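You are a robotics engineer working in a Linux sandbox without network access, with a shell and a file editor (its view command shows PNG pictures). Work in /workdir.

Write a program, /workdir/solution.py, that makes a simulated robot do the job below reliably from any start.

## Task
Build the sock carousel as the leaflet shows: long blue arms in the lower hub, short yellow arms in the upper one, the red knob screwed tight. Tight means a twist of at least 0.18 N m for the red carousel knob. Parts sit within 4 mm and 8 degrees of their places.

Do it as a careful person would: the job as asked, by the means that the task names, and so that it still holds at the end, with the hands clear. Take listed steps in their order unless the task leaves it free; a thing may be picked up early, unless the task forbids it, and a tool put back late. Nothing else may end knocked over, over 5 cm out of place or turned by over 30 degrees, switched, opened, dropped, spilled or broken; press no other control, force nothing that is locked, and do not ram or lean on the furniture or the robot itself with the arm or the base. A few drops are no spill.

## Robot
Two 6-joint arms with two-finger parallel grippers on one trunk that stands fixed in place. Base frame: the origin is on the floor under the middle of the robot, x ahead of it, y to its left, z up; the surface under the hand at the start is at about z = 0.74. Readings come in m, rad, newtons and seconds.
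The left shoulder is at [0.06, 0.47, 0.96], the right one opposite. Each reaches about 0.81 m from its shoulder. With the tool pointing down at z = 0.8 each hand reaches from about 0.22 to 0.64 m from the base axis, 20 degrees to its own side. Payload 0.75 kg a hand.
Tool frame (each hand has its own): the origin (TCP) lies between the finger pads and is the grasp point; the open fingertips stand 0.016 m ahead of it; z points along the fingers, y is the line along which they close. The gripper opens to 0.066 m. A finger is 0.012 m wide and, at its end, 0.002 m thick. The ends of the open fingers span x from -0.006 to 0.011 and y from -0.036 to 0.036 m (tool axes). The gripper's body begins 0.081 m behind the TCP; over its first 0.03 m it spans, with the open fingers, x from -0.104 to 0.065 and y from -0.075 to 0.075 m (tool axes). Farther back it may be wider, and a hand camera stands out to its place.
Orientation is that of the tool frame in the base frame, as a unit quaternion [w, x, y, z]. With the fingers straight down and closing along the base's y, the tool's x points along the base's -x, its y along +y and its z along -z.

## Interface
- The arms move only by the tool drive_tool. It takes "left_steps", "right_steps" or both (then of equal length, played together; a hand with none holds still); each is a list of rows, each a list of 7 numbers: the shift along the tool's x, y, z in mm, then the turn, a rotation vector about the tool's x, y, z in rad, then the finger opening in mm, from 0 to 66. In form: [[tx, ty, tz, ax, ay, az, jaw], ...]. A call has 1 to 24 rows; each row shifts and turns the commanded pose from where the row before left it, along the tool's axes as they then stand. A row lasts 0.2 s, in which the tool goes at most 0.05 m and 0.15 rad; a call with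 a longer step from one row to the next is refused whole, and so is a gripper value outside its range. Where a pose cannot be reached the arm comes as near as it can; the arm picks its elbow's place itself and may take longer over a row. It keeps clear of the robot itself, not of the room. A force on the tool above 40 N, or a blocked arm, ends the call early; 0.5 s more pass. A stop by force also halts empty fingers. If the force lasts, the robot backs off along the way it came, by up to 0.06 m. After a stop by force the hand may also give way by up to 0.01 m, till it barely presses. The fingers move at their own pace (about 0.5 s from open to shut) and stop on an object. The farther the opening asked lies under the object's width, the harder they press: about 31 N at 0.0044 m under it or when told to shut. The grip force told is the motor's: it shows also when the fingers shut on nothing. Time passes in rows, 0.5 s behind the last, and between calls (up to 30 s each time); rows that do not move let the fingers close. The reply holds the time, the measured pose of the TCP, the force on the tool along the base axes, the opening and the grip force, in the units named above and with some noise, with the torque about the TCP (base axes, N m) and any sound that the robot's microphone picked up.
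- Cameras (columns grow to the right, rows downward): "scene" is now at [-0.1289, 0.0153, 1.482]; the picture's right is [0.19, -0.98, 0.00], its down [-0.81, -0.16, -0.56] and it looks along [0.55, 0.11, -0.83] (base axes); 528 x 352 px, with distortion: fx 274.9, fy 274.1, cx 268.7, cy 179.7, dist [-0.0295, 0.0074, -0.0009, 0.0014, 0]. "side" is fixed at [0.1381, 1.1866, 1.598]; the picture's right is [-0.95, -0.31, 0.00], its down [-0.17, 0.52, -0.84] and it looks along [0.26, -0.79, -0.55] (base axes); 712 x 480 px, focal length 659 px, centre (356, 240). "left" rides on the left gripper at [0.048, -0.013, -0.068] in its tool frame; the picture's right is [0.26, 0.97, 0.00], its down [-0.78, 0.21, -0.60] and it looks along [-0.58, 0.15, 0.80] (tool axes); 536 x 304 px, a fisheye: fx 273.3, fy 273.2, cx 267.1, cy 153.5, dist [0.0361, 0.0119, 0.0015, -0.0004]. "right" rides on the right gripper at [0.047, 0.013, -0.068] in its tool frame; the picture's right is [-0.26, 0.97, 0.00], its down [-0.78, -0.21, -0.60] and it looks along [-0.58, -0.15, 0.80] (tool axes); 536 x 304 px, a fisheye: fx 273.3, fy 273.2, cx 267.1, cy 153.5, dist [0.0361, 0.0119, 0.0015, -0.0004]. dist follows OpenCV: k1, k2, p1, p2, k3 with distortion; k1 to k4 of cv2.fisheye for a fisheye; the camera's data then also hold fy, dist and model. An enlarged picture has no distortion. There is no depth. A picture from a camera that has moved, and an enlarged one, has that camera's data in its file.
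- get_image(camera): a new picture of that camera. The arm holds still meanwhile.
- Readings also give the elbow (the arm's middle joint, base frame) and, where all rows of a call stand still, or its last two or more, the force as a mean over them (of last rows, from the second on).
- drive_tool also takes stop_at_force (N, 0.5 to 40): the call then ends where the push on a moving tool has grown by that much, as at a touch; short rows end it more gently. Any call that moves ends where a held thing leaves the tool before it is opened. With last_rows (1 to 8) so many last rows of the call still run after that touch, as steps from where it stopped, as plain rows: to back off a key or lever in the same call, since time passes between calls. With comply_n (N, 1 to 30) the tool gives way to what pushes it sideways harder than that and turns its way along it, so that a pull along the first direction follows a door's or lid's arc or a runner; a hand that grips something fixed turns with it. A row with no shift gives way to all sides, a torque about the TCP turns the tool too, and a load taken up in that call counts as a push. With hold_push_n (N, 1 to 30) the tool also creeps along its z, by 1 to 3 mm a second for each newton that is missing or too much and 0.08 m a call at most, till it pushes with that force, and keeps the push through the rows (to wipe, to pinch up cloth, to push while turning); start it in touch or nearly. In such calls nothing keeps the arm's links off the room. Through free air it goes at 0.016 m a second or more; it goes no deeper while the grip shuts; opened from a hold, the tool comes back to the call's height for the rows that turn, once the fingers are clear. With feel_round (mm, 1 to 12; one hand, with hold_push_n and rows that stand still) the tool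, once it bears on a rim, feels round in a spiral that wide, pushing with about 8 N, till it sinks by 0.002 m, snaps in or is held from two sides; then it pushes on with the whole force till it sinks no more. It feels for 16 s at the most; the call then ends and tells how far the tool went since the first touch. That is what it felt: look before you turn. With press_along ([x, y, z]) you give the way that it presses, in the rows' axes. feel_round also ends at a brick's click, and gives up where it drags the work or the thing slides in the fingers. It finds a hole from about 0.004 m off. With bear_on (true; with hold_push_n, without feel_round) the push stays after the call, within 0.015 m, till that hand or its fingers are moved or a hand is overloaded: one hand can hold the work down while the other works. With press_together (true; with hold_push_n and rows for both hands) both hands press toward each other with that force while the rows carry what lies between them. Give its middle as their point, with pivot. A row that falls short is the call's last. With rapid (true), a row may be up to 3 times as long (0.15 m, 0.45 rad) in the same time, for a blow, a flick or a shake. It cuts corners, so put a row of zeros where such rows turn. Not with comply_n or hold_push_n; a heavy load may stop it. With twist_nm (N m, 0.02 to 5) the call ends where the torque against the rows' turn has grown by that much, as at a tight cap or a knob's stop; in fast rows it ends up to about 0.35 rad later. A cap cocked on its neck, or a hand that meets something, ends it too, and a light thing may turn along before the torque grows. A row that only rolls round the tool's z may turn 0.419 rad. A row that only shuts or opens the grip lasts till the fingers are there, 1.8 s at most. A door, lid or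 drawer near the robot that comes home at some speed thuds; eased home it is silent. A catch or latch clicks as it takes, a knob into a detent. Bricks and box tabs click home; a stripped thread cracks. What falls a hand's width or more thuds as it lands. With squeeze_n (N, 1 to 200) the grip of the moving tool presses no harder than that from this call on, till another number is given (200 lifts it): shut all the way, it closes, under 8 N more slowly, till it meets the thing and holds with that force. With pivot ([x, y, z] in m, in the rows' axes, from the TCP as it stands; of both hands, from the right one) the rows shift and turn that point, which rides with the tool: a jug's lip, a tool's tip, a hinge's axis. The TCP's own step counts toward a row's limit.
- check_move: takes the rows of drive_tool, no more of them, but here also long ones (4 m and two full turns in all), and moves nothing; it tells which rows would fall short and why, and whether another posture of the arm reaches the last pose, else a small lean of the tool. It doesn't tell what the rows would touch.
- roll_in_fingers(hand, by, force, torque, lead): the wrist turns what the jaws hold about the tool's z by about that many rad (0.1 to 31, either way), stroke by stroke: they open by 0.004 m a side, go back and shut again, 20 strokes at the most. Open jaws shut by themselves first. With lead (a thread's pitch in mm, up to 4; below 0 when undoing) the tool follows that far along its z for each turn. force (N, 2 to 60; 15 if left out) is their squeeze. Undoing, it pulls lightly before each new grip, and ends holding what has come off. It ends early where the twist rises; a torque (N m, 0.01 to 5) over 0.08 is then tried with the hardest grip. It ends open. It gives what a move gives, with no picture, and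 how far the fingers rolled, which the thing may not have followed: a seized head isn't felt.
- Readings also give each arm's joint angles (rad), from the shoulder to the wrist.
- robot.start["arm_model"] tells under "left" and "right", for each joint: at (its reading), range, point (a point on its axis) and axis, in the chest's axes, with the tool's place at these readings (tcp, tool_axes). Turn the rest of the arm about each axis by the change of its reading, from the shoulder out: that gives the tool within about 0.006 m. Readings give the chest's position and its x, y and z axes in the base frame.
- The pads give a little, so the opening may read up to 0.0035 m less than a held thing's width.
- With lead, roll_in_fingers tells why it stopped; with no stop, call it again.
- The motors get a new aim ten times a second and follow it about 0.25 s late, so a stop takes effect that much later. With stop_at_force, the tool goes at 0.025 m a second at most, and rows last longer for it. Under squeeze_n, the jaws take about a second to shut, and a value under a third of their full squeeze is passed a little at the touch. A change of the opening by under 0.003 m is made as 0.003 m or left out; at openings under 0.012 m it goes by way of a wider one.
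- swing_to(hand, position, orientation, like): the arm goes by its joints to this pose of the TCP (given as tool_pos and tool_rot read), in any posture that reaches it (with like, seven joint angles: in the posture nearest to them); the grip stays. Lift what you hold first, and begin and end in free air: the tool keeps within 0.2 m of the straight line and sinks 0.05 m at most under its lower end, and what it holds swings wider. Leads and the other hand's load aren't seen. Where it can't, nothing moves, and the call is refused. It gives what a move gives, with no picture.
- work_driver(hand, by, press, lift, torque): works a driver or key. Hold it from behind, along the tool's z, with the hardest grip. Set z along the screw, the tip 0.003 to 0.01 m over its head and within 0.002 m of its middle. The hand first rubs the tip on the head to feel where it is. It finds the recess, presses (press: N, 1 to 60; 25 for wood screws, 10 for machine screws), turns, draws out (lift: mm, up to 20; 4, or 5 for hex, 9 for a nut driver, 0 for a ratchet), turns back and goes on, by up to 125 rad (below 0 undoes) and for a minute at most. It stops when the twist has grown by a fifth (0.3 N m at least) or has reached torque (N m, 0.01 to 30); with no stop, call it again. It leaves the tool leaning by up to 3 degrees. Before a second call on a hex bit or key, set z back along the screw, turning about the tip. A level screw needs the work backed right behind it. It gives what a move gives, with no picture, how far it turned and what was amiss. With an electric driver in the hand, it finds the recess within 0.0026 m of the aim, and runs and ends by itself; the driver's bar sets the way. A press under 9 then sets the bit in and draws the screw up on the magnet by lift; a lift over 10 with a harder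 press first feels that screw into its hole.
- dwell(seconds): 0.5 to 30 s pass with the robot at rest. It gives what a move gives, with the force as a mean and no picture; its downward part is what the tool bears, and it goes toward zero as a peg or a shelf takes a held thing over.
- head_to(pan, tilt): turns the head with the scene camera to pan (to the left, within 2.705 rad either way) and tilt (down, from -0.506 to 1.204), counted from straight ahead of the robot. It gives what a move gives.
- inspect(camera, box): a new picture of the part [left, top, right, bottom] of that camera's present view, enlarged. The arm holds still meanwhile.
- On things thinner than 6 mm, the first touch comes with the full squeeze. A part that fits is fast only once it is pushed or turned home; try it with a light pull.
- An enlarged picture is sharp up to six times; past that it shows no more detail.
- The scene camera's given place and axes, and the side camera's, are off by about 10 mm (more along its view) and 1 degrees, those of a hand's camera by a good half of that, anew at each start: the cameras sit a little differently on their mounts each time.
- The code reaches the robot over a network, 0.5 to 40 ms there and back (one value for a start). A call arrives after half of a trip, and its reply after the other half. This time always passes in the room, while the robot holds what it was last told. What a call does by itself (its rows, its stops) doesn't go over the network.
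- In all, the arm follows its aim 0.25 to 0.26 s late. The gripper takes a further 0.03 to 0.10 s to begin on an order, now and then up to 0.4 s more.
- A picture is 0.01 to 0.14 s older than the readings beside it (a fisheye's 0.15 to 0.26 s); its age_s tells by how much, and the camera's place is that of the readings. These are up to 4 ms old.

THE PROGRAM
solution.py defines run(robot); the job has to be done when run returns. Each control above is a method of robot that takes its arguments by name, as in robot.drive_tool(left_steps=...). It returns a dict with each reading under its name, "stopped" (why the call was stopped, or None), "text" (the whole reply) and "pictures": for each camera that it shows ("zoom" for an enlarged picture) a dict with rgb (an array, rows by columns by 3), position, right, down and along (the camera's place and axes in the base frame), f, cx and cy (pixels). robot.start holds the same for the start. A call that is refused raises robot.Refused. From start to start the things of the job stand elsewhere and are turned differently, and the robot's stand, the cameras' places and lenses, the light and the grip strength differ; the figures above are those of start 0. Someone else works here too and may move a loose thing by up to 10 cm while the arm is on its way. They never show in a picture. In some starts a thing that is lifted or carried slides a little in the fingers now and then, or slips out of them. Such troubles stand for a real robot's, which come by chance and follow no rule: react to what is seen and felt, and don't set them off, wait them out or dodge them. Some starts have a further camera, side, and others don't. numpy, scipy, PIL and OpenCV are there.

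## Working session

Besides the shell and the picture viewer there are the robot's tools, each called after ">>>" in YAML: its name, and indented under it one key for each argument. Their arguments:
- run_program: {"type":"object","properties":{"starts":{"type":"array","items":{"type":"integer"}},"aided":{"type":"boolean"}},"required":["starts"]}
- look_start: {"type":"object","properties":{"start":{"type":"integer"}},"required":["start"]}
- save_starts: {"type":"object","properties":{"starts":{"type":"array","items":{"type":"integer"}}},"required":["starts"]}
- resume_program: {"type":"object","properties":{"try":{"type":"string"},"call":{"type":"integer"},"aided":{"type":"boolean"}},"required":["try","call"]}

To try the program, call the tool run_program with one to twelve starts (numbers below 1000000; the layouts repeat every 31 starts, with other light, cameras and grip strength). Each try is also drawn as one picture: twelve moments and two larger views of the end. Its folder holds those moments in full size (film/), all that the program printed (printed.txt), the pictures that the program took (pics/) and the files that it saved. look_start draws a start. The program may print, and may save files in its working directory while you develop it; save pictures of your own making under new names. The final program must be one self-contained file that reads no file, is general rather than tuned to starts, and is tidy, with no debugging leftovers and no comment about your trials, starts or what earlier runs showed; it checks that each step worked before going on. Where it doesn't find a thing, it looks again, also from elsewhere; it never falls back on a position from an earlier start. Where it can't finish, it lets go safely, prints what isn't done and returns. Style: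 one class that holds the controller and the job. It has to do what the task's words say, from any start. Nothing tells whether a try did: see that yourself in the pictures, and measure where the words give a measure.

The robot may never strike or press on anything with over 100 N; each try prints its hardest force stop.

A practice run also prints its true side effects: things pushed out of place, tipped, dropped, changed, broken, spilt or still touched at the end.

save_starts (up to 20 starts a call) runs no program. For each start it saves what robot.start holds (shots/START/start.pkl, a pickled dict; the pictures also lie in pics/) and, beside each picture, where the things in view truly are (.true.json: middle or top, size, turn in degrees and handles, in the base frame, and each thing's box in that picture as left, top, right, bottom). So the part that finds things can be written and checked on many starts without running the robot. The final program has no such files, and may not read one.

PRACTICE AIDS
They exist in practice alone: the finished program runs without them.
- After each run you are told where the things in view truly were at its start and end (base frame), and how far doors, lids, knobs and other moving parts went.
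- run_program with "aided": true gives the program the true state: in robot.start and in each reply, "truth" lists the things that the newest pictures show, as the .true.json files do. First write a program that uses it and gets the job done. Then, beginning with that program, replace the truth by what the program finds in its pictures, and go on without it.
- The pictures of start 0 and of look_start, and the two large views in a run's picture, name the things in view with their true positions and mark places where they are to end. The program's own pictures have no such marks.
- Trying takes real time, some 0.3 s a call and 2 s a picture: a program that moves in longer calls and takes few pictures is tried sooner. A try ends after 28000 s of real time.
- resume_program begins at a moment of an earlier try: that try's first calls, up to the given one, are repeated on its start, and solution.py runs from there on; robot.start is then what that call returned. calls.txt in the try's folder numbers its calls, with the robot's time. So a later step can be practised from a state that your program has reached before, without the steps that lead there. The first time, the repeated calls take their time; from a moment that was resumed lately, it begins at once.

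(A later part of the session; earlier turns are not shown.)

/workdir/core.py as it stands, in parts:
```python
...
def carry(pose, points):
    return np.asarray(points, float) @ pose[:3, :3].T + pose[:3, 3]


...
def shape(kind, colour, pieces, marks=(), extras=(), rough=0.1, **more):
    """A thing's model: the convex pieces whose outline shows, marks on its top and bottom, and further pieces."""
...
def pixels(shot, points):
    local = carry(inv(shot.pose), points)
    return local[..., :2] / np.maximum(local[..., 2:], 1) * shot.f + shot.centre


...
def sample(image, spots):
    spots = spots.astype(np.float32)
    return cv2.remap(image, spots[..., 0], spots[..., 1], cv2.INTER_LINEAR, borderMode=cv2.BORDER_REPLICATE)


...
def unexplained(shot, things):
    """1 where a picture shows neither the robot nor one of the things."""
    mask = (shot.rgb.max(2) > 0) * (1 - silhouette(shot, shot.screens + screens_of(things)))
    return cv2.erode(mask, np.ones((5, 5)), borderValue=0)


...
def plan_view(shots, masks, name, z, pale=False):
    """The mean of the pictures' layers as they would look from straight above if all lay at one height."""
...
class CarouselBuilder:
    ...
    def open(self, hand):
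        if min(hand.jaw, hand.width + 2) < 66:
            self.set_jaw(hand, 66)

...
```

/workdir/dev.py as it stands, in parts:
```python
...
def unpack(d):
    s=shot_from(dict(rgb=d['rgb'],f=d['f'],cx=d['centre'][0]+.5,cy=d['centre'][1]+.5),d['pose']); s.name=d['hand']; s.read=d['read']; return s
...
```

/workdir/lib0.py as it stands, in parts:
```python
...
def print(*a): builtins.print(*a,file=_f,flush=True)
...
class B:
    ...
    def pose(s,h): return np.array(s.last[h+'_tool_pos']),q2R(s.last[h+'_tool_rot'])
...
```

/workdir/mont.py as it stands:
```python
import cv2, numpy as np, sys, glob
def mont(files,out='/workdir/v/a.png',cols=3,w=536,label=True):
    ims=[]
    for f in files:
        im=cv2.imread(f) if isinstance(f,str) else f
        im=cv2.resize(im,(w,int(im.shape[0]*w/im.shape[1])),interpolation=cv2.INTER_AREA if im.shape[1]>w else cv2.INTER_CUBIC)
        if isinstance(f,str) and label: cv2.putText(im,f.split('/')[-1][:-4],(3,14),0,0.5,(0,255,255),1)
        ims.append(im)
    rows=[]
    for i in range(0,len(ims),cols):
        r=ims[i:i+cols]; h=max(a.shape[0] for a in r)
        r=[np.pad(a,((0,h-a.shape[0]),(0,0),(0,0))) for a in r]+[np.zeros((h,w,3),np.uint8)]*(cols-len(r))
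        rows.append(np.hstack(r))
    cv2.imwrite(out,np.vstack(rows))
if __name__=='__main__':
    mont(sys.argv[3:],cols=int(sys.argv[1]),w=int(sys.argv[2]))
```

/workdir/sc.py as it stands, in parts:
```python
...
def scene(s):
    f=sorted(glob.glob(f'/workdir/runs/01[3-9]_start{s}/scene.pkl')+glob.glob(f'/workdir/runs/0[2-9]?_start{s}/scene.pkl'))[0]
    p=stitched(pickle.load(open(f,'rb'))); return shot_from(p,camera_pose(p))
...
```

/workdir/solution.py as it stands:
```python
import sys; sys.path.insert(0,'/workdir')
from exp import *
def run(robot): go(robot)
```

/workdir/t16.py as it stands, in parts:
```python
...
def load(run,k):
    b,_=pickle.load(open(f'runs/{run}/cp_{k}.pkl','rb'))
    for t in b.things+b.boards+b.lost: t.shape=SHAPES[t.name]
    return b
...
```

```bash
cd /workdir/runs && for k in 8 9; do awk -v k=$k '$0 ~ "^STEP "k" "{p=1} p{print} p&&/^PRINT/{exit}' /tmp/l.txt | grep -vE "^  (creep|glide)" | cut -c1-220; done;  sed -E "s/, b'[^)]*\)/)/g" 027_start67/log.txt | awk -v k=8 '$0 ~ "^STEP "k" "{p=1} p{print} p&&/^PRINT/{exit}' | grep -vE "^  (creep|glide)" | cut -c1-220
```

```text
STEP 8 arm 4 of the blue hub
 examine 127 blue arm 0.86 [543.1 476.2 754.9] hd -87 tilt 88
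plan blue arm [543. 476. 755.] ('left', 'right', (22, 4.7, -30, 0)), (46, 4.7, 30, 180), 'room 8.0 cost 25', array([ 11.,  56.,  72., -33.,  63., 116.])) 3.7s
 locate 129 arm 0.94 177 [543.51 475.16 754.87] [ 1.07  0.02 -0.37  0.01  0.1   0.  ]
  jaw left (0, 200) 8.8 32.8 [ 1.   0.1 -0. ]
meeting [-52.  41. 117.   4. -73.  29.] [370.  60. 930.] 1.2s
 refused swing_to it found no way there; nothing moved
 refused left [-18.  14.  92.  -2.  32.  59.] -> [-52.  41. 117.   4. -73.  29.] [370.  60. 930.] room 60 other [ 41.  32. 129. -26. -65. 134.]
 locate 131 arm 0.84 105 [390.11  70.62 909.59] [-6.19  0.23 -9.58 -0.14 -0.06  0.1 ]
  jaw right (0, 200) 6.7 33.3 [ 0.6  0.8 -0.5]
enter right blue arm cost=9.0 heading=-138.0 q=[49. 28. 89. -6. 33. 11.] low=[49. 32. 92. -8. 26. 12.] slot=0 turn=0.0
 refused swing_to it found no way there; nothing moved
 refused right [  63.   13.  111.   52.   -9. -123.] -> [49. 28. 89. -6. 33. 11.] [405. -93. 922.] room 60 other [ 14. -17. 111.   0.  75.  -1.]
 refused swing_to it found no way there; nothing moved
 refused right [  63.   13.  111.   52.   -9. -123.] -> [ 56.  21. 100.  23.  12. -56.] [336. -35. 961.] room 60 other [ 14. -17. 111.   0.  75.  -1.]
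 observe [132] True 0.96 0.84 [0.89] part [ 0.3 -0.   0.2 -0.   0.1  0. ] work [-0.5 -0.3 -1.2] [ 1.7  1.2 -5.7] cam [-0.6  0.4 -1.8] sep 0 tip [ 2.3  5.2 23.9]
 observe [133, 134] True 0.98 0.59 [0.88 0.71] part [-0.4  0.   0.1  0.   0.1 -0. ] work [-0.9  3.6 -1.7] [0.3 0.2 0.1] cam [-1.6  4.2 -3.9] [-3.3  0.8 -0.6] sep 56 tip [ 3.   4.3 10.2]
 sink False 2.6 of 8.4 extra calls -1
 observe [135] True 0.98 0.79 [0.91] part [-1.5 -0.  -1.8  0.  -0.4  0. ] work [ 0. -0.  0.] [-2.3  2.1 -0.8] cam [-4.2  0.9 -1. ] sep 0 tip [-3.7 -1.5 -0.5]
 observe [136] True 1.00 0.83 [0.92] part [-0.1  0.   0.3  0.   0.5 -0. ] work [ 1.6 -0.9  0.9] [ 2.4 -1.   0.7] cam [-0.9  1.1 -2.2] sep 0 tip [-2.3 -1.8 24.5]
 observe [137, 138] True 0.95 0.82 [0.91 0.84] part [ 0.2 -0.   0.  -0.  -0.1  0. ] work [ 1.1 -1.1 -0.1] [ 0.5 -0.  -0.1] cam [-0.4  0.4 -1.5] [ 0.4  1.4 -3.5] sep 57 tip [ 1.   2.1 12.8]
 sink True 5.7 of 7.8 extra calls 0
 observe [139] True 0.92 0.92 [0.92] part [-0.3  0.   1.2  0.  -0.  -0. ] work [-0.  0. -0.] [-0.9  1.7  0.2] cam [ 1.1  2.  -2.6] sep 0 tip [-0.9 -0.2 -2. ]
 observe [140] True 0.99 0.75 [0.86] part [-0.3 -0.  -0.2 -0.  -0.  -0. ] work [0.4 0.7 0.7] [ 0.7 -1.3  0.7] cam [ 1.2  2.  -1.7] sep 0 tip [-0.9  1.9 25.7]
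 observe [141, 142] True 0.89 0.74 [0.85 0.79] part [-1.   0.  -0.1  0.  -0.1 -0. ] work [-1.7  1.3 -0.8] [ 0.1 -0.4 -0.1] cam [-0.3  3.2 -3.6] [-4.4  2.7  0.4] sep 39 tip [-0.6  2.8  9.9]
 sink False 2.7 of 6.6 extra calls 0
 observe [143] True 0.99 0.75 [0.89] part [ 0.3 -0.  -0.7 -0.  -0.4  0. ] work [0. 0. 0.] [-0.2  1.3  0.5] cam [-2.5  3.1 -0.2] sep 0 tip [-0.9  0.6 -2.3]
PRINT Setback: the blue arm does not go in. ['add_arm', 'insert', 'enter']
STEP 9 arm 5 of the blue hub
 examine 166 blue arm 0.93 [ 398.4 -489.1  762. ] hd 29 tilt 4
plan blue arm [ 398. -489.  762.] ('right', 'right', (30, 4.7, 30, 180), (30, 4.7, 30, 180), 'room 8.0 cost 22', array([  7.,  50.,  83., -15.,  74., 167.])) 0.9s
 locate 168 arm 0.61 60 [ 398.98 -489.91  762.03] [ 0.13 -1.02 -0.08  0.   -0.02  0.28]
  jaw right (0, 200) 6.9 33.0 [ 0.9  0.1 -0.4]
enter right blue arm cost=9.0 heading=-140.0 q=[50. 30. 85. -9. 34. 16.] low=[ 50.  35.  89. -11.  27.  19.] slot=1 turn=0.0
 observe [169] True 0.91 0.83 [0.87] part [-0.   0.   0.3  0.  -0.2 -0. ] work [ 2.8  0.3 -3.9] [-1.5  1.8  3.7] cam [ 3.3  0.9 -5.2] sep 0 tip [ 1.8 -4.9 28.1]
 observe [170, 171] True 0.88 0.65 [0.83 0.73] part [-0.5 -0.   0.1  0.   0.3  0. ] work [-0.2  4.1  0. ] [-0.8  0.8 -3.3] cam [ 2.7  1.2 -7.6] [-2.2  3.3 -2.9] sep 60 tip [3.1 5.4 9.2]
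 observe [172, 173] True 0.76 0.81 [0.84 0.71] part [ 0.3 -0.   1.2 -0.   0.4  0. ] work [ 0.1 -1.8  0. ] [ 0.7 -0.3 -5. ] cam [-0.4  2.2 -4.9] [ 3.   3.5 -6.4] sep 68 tip [ 0.1  1.4 11.1]
 observe [174, 175] True 0.87 0.82 [0.83 0.87] part [ 0.1  0.  -0.5  0.  -0.6 -0. ] work [-0.8  1.   0. ] [-0.   0.3  7.6] cam [ 1.8  3.2 -5.9] [-0.5  9.2 -1.5] sep 49 tip [ 1.1 -2.4  9.6]
 observe [177] True 0.89 0.69 [0.81] part [-0.1 -0.  -0.  -0.  -0.   0. ] work [ 0.8 -0.6  0.7] [ 0.5  0.  -7.6] cam [ 0.6  5.  -3.6] sep 0 tip [ 2.6  4.3 26.6]
 observe [178, 179] True 0.91 0.66 [0.67 0.89] part [ 0.7 -0.   0.6 -0.   0.2  0. ] work [-0.9 -1.8  0.1] [-0.3  0.2  1.7] cam [ 3.1  0.8 -6.3] [ 1.3  3.6 -4.3] sep 69 tip [-1.5 -1.4  9.5]
 sink False 6.4 of 11.0 extra calls 0
 observe [180] True 0.96 0.92 [0.93] part [ 0.6  0.  -0.2  0.   0.1 -0. ] work [-0.  0.  0.] [-0.5 -0.3 -0.1] cam [ 1.2  3.2 -4.3] sep 0 tip [-0.9 -0.4 -1.3]
 observe [181] True 0.95 0.67 [0.82] part [-0.  -0.   0.  -0.   0.1  0. ] work [0.8 1.2 0.1] [0.1 0.1 8.3] cam [ 0.3  1.4 -3.2] sep 0 tip [ 0.  -3.2 26.7]
 observe [182, 183] True 0.71 0.60 [0.77 0.55] part [-1.1 -0.   0.5 -0.   0.3  0. ] work [-0.7  1.2 -0.5] [-0.  -0.  -3.8] cam [-0.2  2.6 -4.7] [-6.6  1.  -0.5] sep 53 tip [-1.4  4.9  9.9]
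 observe [184, 185] True 0.93 0.64 [0.75 0.79] part [-0.2 -0.  -0.1 -0.  -0.5  0. ] work [ 2.6 -1.4 -0.3] [-0.5  1.  -1.4] cam [-1.   1.6 -3.7] [ 2.5  3.  -3.1] sep 54 tip [ 0.5  1.7 12. ]
 sink False 0.4 of 8.4 extra calls -1
 observe [186] True 0.98 0.76 [0.84] part [ 0.6  0.  -0.8  0.  -0.1 -0. ] work [0. 0. 0.] [ 0.5  0.3 -1.9] cam [ 2.1  2.1 -4.5] sep 0 tip [-3.   0.4  1.5]
PRINT Setback: the blue arm does not go in. ['add_arm', 'insert', 'enter']
STEP 8 arm 4 of the blue hub
 examine 70 blue arm 0.97 [415.8 520.8 761.7] hd -128 tilt 1
plan blue arm [416. 521. 762.] ('left', 'left', (85, 4.7, -15, 0), (85, 4.7, -15, 0), 'room 8.0 cost 54', array([  4.,  34., 112., -15.,  45., 143.])) 0.9s
 locate 72 arm 0.98 286 [415.2  520.24 761.66] [ 0.8  -0.18 -0.01  0.01  0.01  0.35]
  jaw left (0, 200) 7.0 33.4 [ 0.5 -0.1 -0.2]
enter left blue arm cost=28.0 heading=-93.0 q=[-46.  57.  37. -11.  76.  48.] low=[-46.  59.  43. -12.  68.  50.] slot=2 turn=0.0
 observe [73] True 0.75 0.84 [0.8] part [ 0.3 -0.  -0.9  0.  -0.5  0. ] work [0.2 2.8 2.4] [ 0.9 -0.2 -9.1] cam [-4.3  0.3  3.1] sep 0 tip [ 4.8  5.8 19.8]
 observe [74, 75] True 0.77 0.75 [0.78 0.75] part [-2.7  0.   2.1  0.   0.7 -0. ] work [-3.7 -4.9  1. ] [-0.6 -0.4  5.5] cam [-6.8 -2.1  2.6] [-6.5 -3.2  3.7] sep 43 tip [-5.3  0.3 16.3]
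 observe [76, 77] True 0.84 0.88 [0.79 0.93] part [-0.7  0.  -0.2 -0.  -0.4 -0. ] work [ 0.4  1.1 -0.7] [ 0.1  0.1 -7.5] cam [-4.3 -1.2  2.9] [-6.3 -2.7  2. ] sep 62 tip [1.5 1.5 8.4]
 observe [78, 79] True 0.91 0.77 [0.93 0.77] part [-1.4  0.   0.2 -0.  -0.  -0. ] work [ 0.3  0.4 -0.2] [-0.1 -0.1 -9.4] cam [-6.1 -1.   2.4] [-8.1 -2.4  3.7] sep 61 tip [-2.2  3.1 10. ]
 observe [81] True 0.71 0.59 [0.66] part [-1.  -0.   0.5  0.   0.4  0. ] work [-0.9  0.5  1.7] [ 0.5  0.2 -8.3] cam [-4.3  0.1  4.3] sep 0 tip [-2.3  7.1 25.8]
 observe [82, 83] True 0.76 0.59 [0.62 0.72] part [-0.3  0.   0.2 -0.  -0.3 -0. ] work [ 2.3  1.1 -1.1] [-0.3  0.2 -8.2] cam [-3.7  0.5  3.9] [-5.2  0.2  3.3] sep 71 tip [ 3.   1.8 11.3]
 observe [84, 85] True 0.84 0.62 [0.74 0.73] part [-1.4  0.  -0.  -0.   0.2 -0. ] work [ 0.9 -1.4  0.8] [ -0.3  -0.2 -10.2] cam [-4.9 -0.9  4.8] [-5.4 -1.2  4.3] sep 84 tip [-1.2  0.4  9.3]
 observe [86, 87] True 0.82 0.70 [0.72 0.83] part [ 0.2 -0.   0.5  0.   0.1  0. ] work [1.1 1.3 0.2] [ 0.5 -0.3 -9.4] cam [-0.   0.1  1.1] [-2.5 -0.2  3.1] sep 92 tip [ 2.3  4.1 11. ]
 observe [89] True 0.91 0.78 [0.85] part [ 0.8 -0.  -0.2 -0.  -0.2  0. ] work [ 1.7  2.3 -1.1] [-0.8  0.1 -6.8] cam [-1.5  1.5  5. ] sep 0 tip [ 2.2  7.  28. ]
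 observe [90, 91] True 0.70 0.74 [0.69 0.75] part [-1.2  0.  -0.3  0.   0.2 -0. ] work [-0.7 -3.6  1.5] [ 0.9 -1.8 -5. ] cam [-1.8 -2.1  6.2] [0.7 0.3 3.9] sep 37 tip [-2.3 -1.8  9.2]
 observe [92, 93] True 0.88 0.74 [0.66 0.92] part [-0.8 -0.  -0.4 -0.  -0.2  0. ] work [ 1.6  0.1 -1.2] [-0.5  0.3 -3. ] cam [-2.  -2.2  3. ] [-1.  -1.6  3.1] sep 57 tip [ 1.5  0.9 10.4]
 sink True 7.0 of 8.7 extra calls 0
 observe [94] True 1.00 0.63 [0.85] part [ 2.1 -0.  17.4 -0.  10.6  0. ] work [ 0. -0. -0.] [-1.3 -1.7 -0.8] cam [-1.4 -1.7  3.7] sep 0 tip [-4.9 -0.6 14.6]
PRINT Setback: the blue arm does not go in. ['add_arm', 'insert', 'enter']
```

```bash
cd /workdir/runs/027_start67 && python3 ../../mont.py 4 400 07[3-9]_obs.jpg 08[135]_obs.jpg 09[34]_obs.jpg; cat ../../dev.py
```

```text
"dev wrapper: logging, picture saving"
import sys,time,pickle,os,traceback; sys.path.insert(0,'/workdir')
from core import *
import core
np.set_printoptions(precision=2,suppress=True,linewidth=170)
_f=None
def log(*a):
    global _f
    if _f is None: _f=open('log.txt','a')
    print(*a,file=_f,flush=True)
class Spy:
    def __init__(s,robot): s._r=robot; s.start=robot.start; s.Refused=robot.Refused; s.n=0; s.truth={}; s.real=0; s.t0=time.time(); s.keep(robot.start); s.last_pic=None
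    def keep(s,r):
        if r.get('truth') : s.last_truth=r['truth']
    def __getattr__(s,name):
        f=getattr(s._r,name)
        def call(**k):
            t=time.time(); s.n+=1
            try: r=f(**k)
            except Exception as e: log(' refused',name,str(e)[:150]); raise
            s.real+=time.time()-t; s.keep(r)
            if name=='inspect': s.last_pic=r['pictures']['zoom']
            if r.get('stopped'): log('STOP',name,r['stopped'])
            txt=[l for l in r['text'].split('\n') if not l.startswith(('time','left_','right_','chest','head pan','zoom','truth')) and 'joints allow' not in l]
            if txt and name!='inspect' and name!='get_image': log('TEXT',s.n,name,' | '.join(txt)[:400])
            return r
        return call
def draw(things,shot,im=None,col=(0,255,0)):
    if im is None: im=shot.rgb[...,::-1].astype(np.uint8).copy()
    for t in things:
        e=outline(t,shot,[o for o in things if o is not t],4)
        for u in pixels(shot,carry(t.pose,e.points)): cv2.circle(im,tuple(np.round(u).astype(int)),0,col,-1)
    return im
def pack(shot): return dict(rgb=shot.rgb.astype(np.uint8),f=shot.f,centre=shot.centre,pose=shot.pose,hand=getattr(getattr(shot,'hand',None),'name',None),read=getattr(shot,'read',None))
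def unpack(d):
    s=shot_from(dict(rgb=d['rgb'],f=d['f'],cx=d['centre'][0]+.5,cy=d['centre'][1]+.5),d['pose']); s.name=d['hand']; s.read=d['read']; return s
NAMES={'carousel foot':'foot','white carousel post':'post','blue hub':'blue hub','yellow hub':'yellow hub','long blue peg arm':'blue arm','short yellow peg arm':'yellow arm','white flanged spool':'spool','teal hub cover':'cover'}
def from_truth(ts):
    out=[]
    for t in ts:
        if t['name'] not in NAMES: continue
        n=NAMES[t['name']]; S=SHAPES[n]
        out.append(Record(name=n,shape=S,truth=t,pose=at(*np.array(t['centre'])*1000)@rz(t['yaw'])@(rx(t['tilt']) if t['tilt']>45 else np.eye(4))@at(*-S.middle)))
    return out
```

View /workdir/v/a.png

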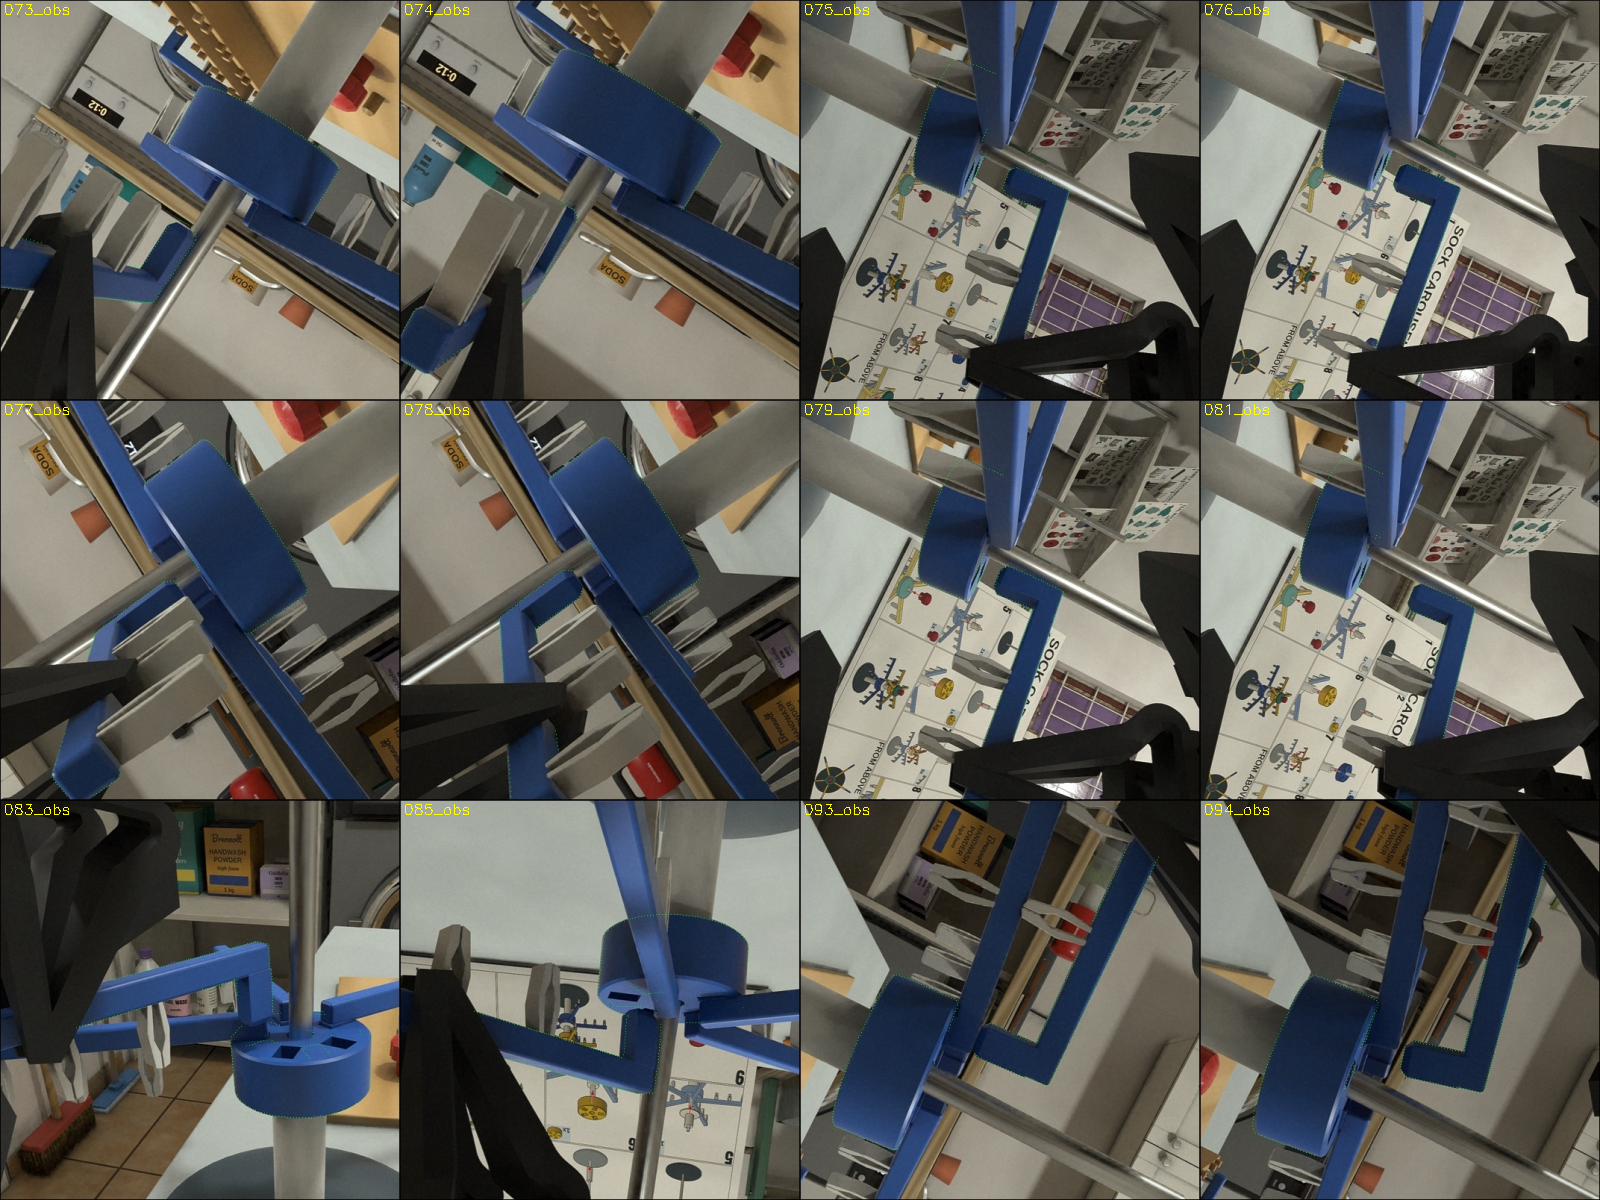

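```bash
cd /workdir/runs; grep -h "^fine" 027_start24/log.txt 027_start69/log.txt 027_start65/log.txt; grep -E "knob" 027_start75/log.txt | cut -c1-150 | head -8;  grep -E "examine|PUT" 027_start69/log.txt | cut -c1-120; cd 027_start75; f=$(grep "examine.*knob" log.txt | head -2 | awk '{printf "%03d_exam.jpg %03d_exam.jpg ",$2,$2+1}'); python3 ../../mont.py 4 400 $f ../027_start24/02[123]_survey.jpg ../027_start69/019_survey.jpg
```

```text
fine foot e8 dy0 dt0 m0.74; blue hub e9 dy0 dt0 m0.77; knob m0.86; post e13 dy0 dt0 m0.89; blue arm e11 dy1 dt0 m0.91; blue arm e13 dy1 dt0 m0.93; blue arm e10 dy1 dt2 m0.88; blue arm e8 dy1 dt6 m0.84; blue arm e11 dy1 dt-1 m0.98; yellow hub e8 dy0 dt1 m0.99; cover e8 dy0 dt0 m0.83; spool e8 dy0 dt0 m0.87; yellow arm e10 dy1 dt2 m0.87; yellow arm e9 dy1 dt0 m0.94; yellow arm e10 dy1 dt0 m0.95; yellow arm e10 dy1 dt0 m0.89; yellow arm e236 dy-5 dt92 m0.96 [0.89 0.92]
fine foot e7 dy0 dt0 m0.83; blue hub e4 dy0 dt0 m0.93; knob m0.88; post e5 dy0 dt0 m0.90; blue arm e8 dy-0 dt3 m0.91; blue arm e5 dy-1 dt11 m0.88; blue arm e7 dy-1 dt2 m0.85; blue arm e6 dy-1 dt-2 m0.97; blue arm e6 dy-0 dt1 m0.91; yellow hub e6 dy0 dt1 m1.00; cover e6 dy0 dt1 m0.87; spool e6 dy0 dt1 m0.84; yellow arm e6 dy-0 dt2 m0.95; yellow arm e6 dy-0 dt1 m0.98; yellow arm e5 dy-0 dt0 m1.00; yellow arm e6 dy0 dt-0 m0.98; yellow arm e6 dy-0 dt12 m0.92 [0.92 0.98]
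fine knob m0.59; yellow hub e5 dy0 dt1 m0.99; yellow arm e5 dy-0 dt0 m0.95; yellow arm e4 dy1 dt0 m0.88; yellow arm e6 dy-0 dt2 m0.92; yellow arm e3 dy-0 dt-7 m0.86; yellow arm e5 dy0 dt0 m0.96 [0.94 0.9 ]
rough [306.   109.53 740.  ] knob m0.75
fine foot e15 dy0 dt0 m0.76; blue hub e11 dy0 dt0 m0.78; knob m0.88; post e25 dy0 dt1 m0.82; blue arm e12 dy-0 dt4 m0.91; blue arm e15 dy-0 dt10 m0.85
 examine 28 knob 0.65 [402.7 234.  735.7] hd -0 tilt 0
 locate 30 knob 0.49 -2 [402.05 231.22 735.75] [-0.61 -2.79 -0.    0.   -0.   -0.01]
PUT knob [465. 441. 745.] tilt 0
STEP 19 screwing the knob on
 examine 252 knob 0.70 [465.  442.2 745.5] hd 0 tilt 0
plan knob [465. 442. 745.] ('left', 'left', (20, 25, 6), (20, 25, 6), 'room 7.6 cost 4', array([ -16.,   45.,   92.,   30.,   54., -126.])) 0.8s
 examine 24 blue arm 0.96 [530.9 308.4 769.1] hd -99 tilt 1
PUT blue arm [518. 540. 764.] tilt 1
 examine 27 knob 0.89 [599.6 231.5 748.7] hd 1 tilt 0
PUT knob [462. 400. 748.] tilt 1
 examine 34 post 0.96 [546.9 434.4 747.3] hd -0 tilt 0
 examine 42 blue hub 0.94 [461.1 466.7 746.7] hd 9 tilt 0
 examine 50 blue arm 0.95 [385.1 316.8 761.7] hd -72 tilt 0
 examine 63 blue arm 0.90 [554.7 268.8 772.9] hd -0 tilt 6
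 examine 79 blue arm 0.93 [516.5 540.4 761.3] hd -180 tilt 4
 examine 88 blue arm 0.93 [590.7 453.4 768.9] hd -91 tilt 4
 examine 93 blue arm 0.92 [590.7 453.3 769. ] hd -91 tilt 4
 examine 98 blue arm 0.92 [590.7 453.3 768.9] hd -91 tilt 4
 examine 103 blue arm 0.91 [590.7 453.3 768.9] hd -91 tilt 4
```

View /workdir/v/a.png

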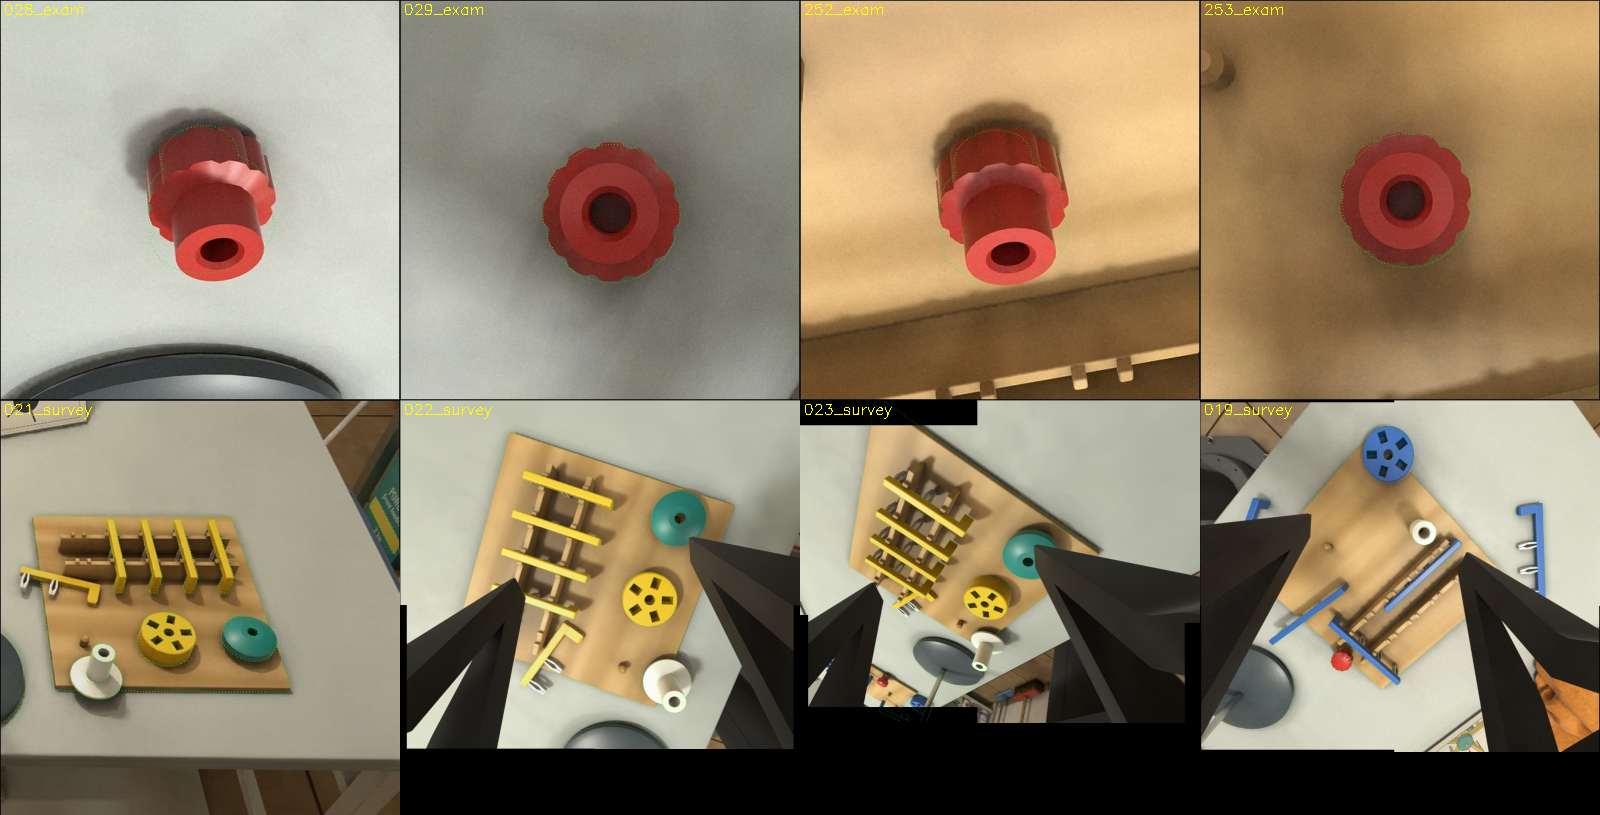

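```bash
cd /workdir && cat t16.py t19.py && cat > t23.py <<'E'
from t16 import *
import glob
ims=[]
for d in sorted(glob.glob('runs/02[247]_start*')):
    try: b=load(d[5:],'0'); s=pickle.load(open(d+'/scene.pkl','rb'))
    except Exception as e: continue
    shot=unpack(s); shot.pose=b.eye; shot.screens=s['screens']
    view=plan_view([shot],[unexplained(shot,[])],'white',TABLE)
    x=PLAN[:,0,0]-b.front[0]; prof=np.median(view[(x>20)&(x<400)],0); y=PLAN[0,:,1]-b.front[1]
    ok=y[prof>-0.3]
    print(d,b.front.round(),'edges',ok.min().round(),ok.max().round(),'boards',[(t.pose[:2,3]-b.front[:2]).round() for t in b.boards],'parts y',np.round([min(carry(t.pose,t.shape.corners)[:,1].min() for t in b.things)-b.front[1],max(carry(t.pose,t.shape.corners)[:,1].max() for t in b.things)-b.front[1]]))
    if '027' in d: ims.append(sample(shot.rgb,pixels(shot,PLAN+TABLE*UP))[::-1,::-1,::-1])
cv2.imwrite('v/a.png',np.vstack([np.hstack(ims[i:i+3]) for i in (0,3,6)]))
E
python3 t23.py
```

```text
from exp import *
core.print=print
def load(run,k):
    b,_=pickle.load(open(f'runs/{run}/cp_{k}.pkl','rb'))
    for t in b.things+b.boards+b.lost: t.shape=SHAPES[t.name]
    return b
if __name__=='__main__':
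    b=load('022_start2',16)
    print(b.foot.pose[:3,3],b.front)
    c=b.thing('cover'); print(c.pose[:3,3],angle(c.pose[:3,2],UP))
    for h in b.hands:
        for st in sorted({g.style for g in grasps(c.shape)}):
            gs=[g for g in grasps(c.shape) if g.style==st]
            w=b.way_down(h,inv(gs[0].tool),66,199)
            cloud=b.obstacles(h,[c],b.park_posture(b.other(h)))
            ok=[g for g in gs if inverse(h,c.pose@g.tool,6) is not None]
            print(h.name,st,'%.0f'%w.cost,len(ok),sum(b.reach_for(h,c,g,cloud) is not None for g in ok))
"replay surveys"
from t16 import *
import resource,glob,re
def truth(run):
    return from_truth(tru.things(int(run.split('start')[1])%31))
def replay(run):
    b=load(run,0); T=truth(run); out=[]; t0=time.process_time()
    for t in b.things: t.fitted=t.name=='foot'
    for h in b.hands:
        D=pickle.load(open(f'/workdir/runs/{run}/survey_{h.name}.pkl','rb')); shots=[unpack(d) for d in D]
        for s,d in zip(shots,D): s.screens=d['screens']
        CarouselBuilder.search=CarouselBuilder.search; b.__class__=CarouselBuilder; b.interpret(h,shots)
        pairs=[]
        for t in b.loose(h):
            c=carry(t.pose,t.shape.middle); U=[u for u in T if u.name==t.name]
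            u=min(U,key=lambda u:norm(np.array(u.truth['centre'])*1000-c),default=None)
            if u and norm(c-np.array(u.truth['centre'])*1000)<25: pairs.append((t,u,c-np.array(u.truth['centre'])*1000))
            elif t.match<.7 or t.name!='knob' or t.pose[2,2]<.9: out.append('%s? %s m%.2f tilt %.0f'%(t.name,c.round(),t.match,angle(t.pose[:3,2],UP)))
        d=np.median([p[2] for p in pairs],0)
        for t,u,e in pairs:
            dy=wrap(heading(t.pose[:3,0])-u.truth['yaw'])*(t.shape.kind=='arm'); dt=angle(t.pose[:3,2],UP)-u.truth['tilt']
            if norm(e-d)>3.5 or abs(dy)>8 or abs(dt)>8 or t.match<.65: out.append('%s %s e%.0f dy%.0f dt%.0f m%.2f'%(t.name,u.truth['centre'],norm(e-d),dy,dt,t.match))
    print(run,'%.0fs %dMB'%(time.process_time()-t0,resource.getrusage(0).ru_maxrss//1024),'; '.join(out),flush=True)
    pickle.dump((b,0),open(f'runs/{run}/cp_new.pkl','wb'))
for r in sys.argv[1:]: replay(r)
runs/022_start0 [306.  59. 740.] edges -591.0 601.0 boards [array([209., 298.]), array([ 201., -298.])] parts y [-486.  471.]
runs/022_start18 [358.  46. 740.] edges -574.0 616.0 boards [array([204., 290.]), array([ 202., -284.])] parts y [-410.  430.]
runs/022_start2 [304.  33. 740.] edges -605.0 583.0 boards [array([205., 289.]), array([ 216., -318.])] parts y [-424.  438.]
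runs/022_start20 [348. 105. 740.] edges -627.0 561.0 boards [array([206., 259.]), array([ 221., -341.])] parts y [-444.  431.]
runs/022_start25 [354.  35. 740.] edges -555.0 631.0 boards [array([214., 328.]), array([ 207., -265.])] parts y [-423.  525.]
runs/022_start5 [354.  52. 740.] edges -574.0 624.0 boards [array([186., 325.]), array([ 211., -283.])] parts y [-425.  477.]
runs/024_start32 [358.  60. 740.] edges -582.0 606.0 boards [array([205., 312.]), array([ 205., -293.])] parts y [-488.  497.]
runs/024_start34 [356.  84. 740.] edges -604.0 582.0 boards [array([214., 297.]), array([ 226., -294.])] parts y [-477.  499.]
runs/024_start37 [358.  17. 740.] edges -597.0 595.0 boards [array([208., 301.]), array([ 204., -306.])] parts y [-450.  465.]
runs/024_start39 [344.  45. 740.] edges -563.0 621.0 boards [array([212., 310.]), array([ 208., -274.])] parts y [-422.  511.]
runs/024_start40 [352.  51. 740.] edges -571.0 615.0 boards [array([209., 312.]), array([ 230., -283.])] parts y [-396.  486.]
runs/024_start41 [350. -14. 740.] edges -600.0 584.0 boards [array([202., 283.]), array([ 209., -314.])] parts y [-428.  449.]
runs/027_start22 [356. -33. 740.] edges -587.0 605.0 boards [array([191., 293.]), array([ 211., -300.])] parts y [-461.  544.]
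runs/027_start24 [300. -16. 740.] edges -550.0 644.0 boards [array([206., 334.]), array([ 211., -260.])] parts y [-594.  491.]
runs/027_start49 [358.  50. 740.] edges -576.0 610.0 boards [array([204., 284.]), array([ 201., -288.])] parts y [-414.  487.]
runs/027_start65 [354.  83. 740.] edges -603.0 585.0 boards [array([217., 298.]), array([ 230., -295.])] parts y [-478.  500.]
runs/027_start66 [352.  68. 740.] edges -602.0 592.0 boards [array([208., 298.]), array([ 190., -313.])] parts y [-516.  500.]
runs/027_start67 [356.  79. 740.] edges -599.0 595.0 boards [array([182., 296.]), array([ 209., -310.])] parts y [-452.  450.]
runs/027_start69 [352.  70. 740.] edges -594.0 592.0 boards [array([202., 279.]), array([ 218., -299.])] parts y [-436.  497.]
runs/027_start72 [350. -42. 740.] edges -574.0 612.0 boards [array([202., 309.]), array([ 209., -291.])] parts y [-404.  475.]
runs/027_start75 [296. 110. 740.] edges -582.0 588.0 boards [array([205., 308.]), array([ 217., -309.])] parts y [-409.  464.][ WARN:0@5.757] global loadsave.cpp:1063 imwrite_ Unsupported depth image for selected encoder is fallbacked to CV_8U.
```

View /workdir/v/a.png

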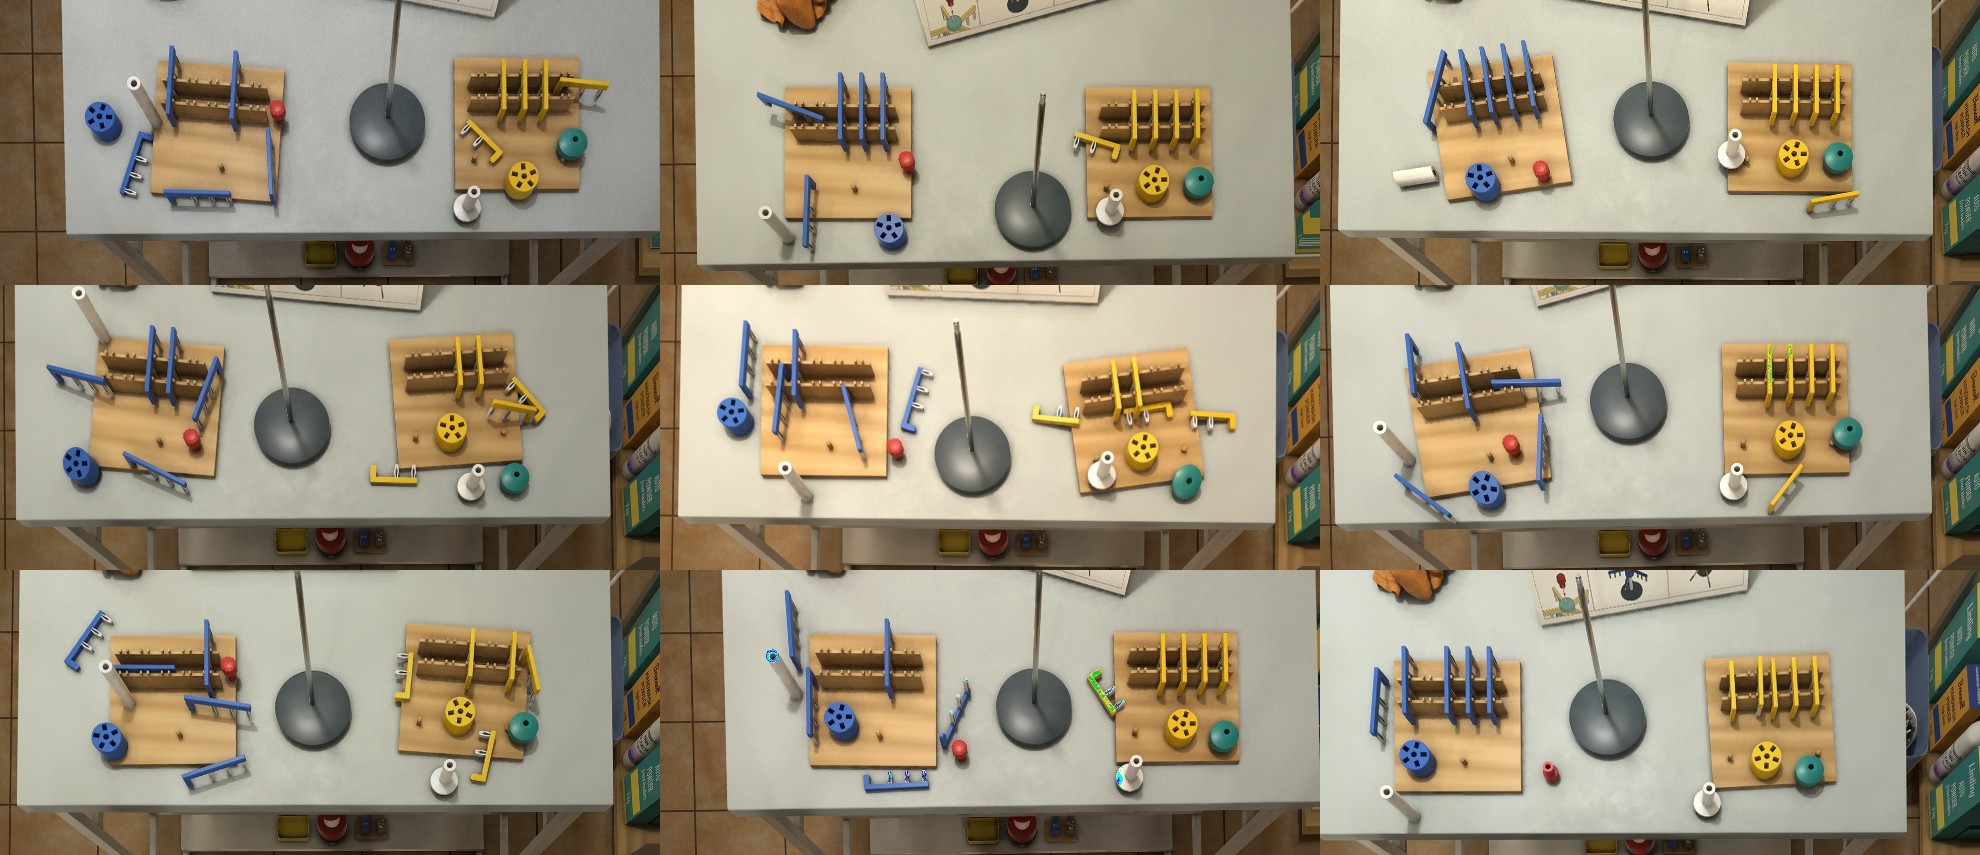

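```bash
cd /workdir && ls && wc -l src/*.py && cat build.sh stub.sh ed.py
```

```text
__pycache__
armfits.pkl
brief.sh
build.sh
cal0.pkl
cal2.pkl
cal5.pkl
core.py
dev.py
dry.py
e1.py
e2.py
e3.py
ed.py
exp.py
hubfits.pkl
lib0.py
mont.py
old
pics
runs
sc.py
shots
solution.py
src
start0
stub.sh
t1.py
t10.py
t11.py
t12.py
t13.py
t14.py
t15.py
t16.py
t17.py
t18.py
t19.py
t2.py
t20.py
t21.py
t22.py
t23.py
t3.py
t4.py
t5.py
t6.py
t7.py
t8.py
t9.py
tru.py
v
vis0.py
   190 src/10_geometry.py
    63 src/20_shapes.py
   160 src/25_models.py
   256 src/30_vision.py
    20 src/32_mosaic.py
   138 src/35_search.py
   300 src/40_motion.py
    81 src/50_looking.py
    66 src/55_calibrating.py
   191 src/60_finding.py
   286 src/70_handling.py
   399 src/75_placing.py
   205 src/80_arms.py
    92 src/90_job.py
  2447 total
#!/bin/sh
cd /workdir; cat src/*.py > core.py; python3 -c "import core"
#!/bin/sh
printf "import sys; sys.path.insert(0,'/workdir')\nfrom exp import *\ndef run(robot): %s\n" "$1" > /workdir/solution.py
cd /tmp && python3 -c "import runpy; runpy.run_path('/workdir/solution.py')['run']" && cat /workdir/solution.py
import glob
def find(old):
    hits=[p for p in sorted(glob.glob('/workdir/src/*.py')) if old in open(p).read()]
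    assert len(hits)==1,(hits,old[:70]); return hits[0]
def sub(old,new):
    p=find(old); s=open(p).read(); assert s.count(old)==1,('many',old[:70]); open(p,'w').write(s.replace(old,new))
def cut(start,end,new):
    p=find(start); s=open(p).read(); i=s.index(start); j=s.index(end,i) if end else len(s); open(p,'w').write(s[:i]+new+s[j:])
```

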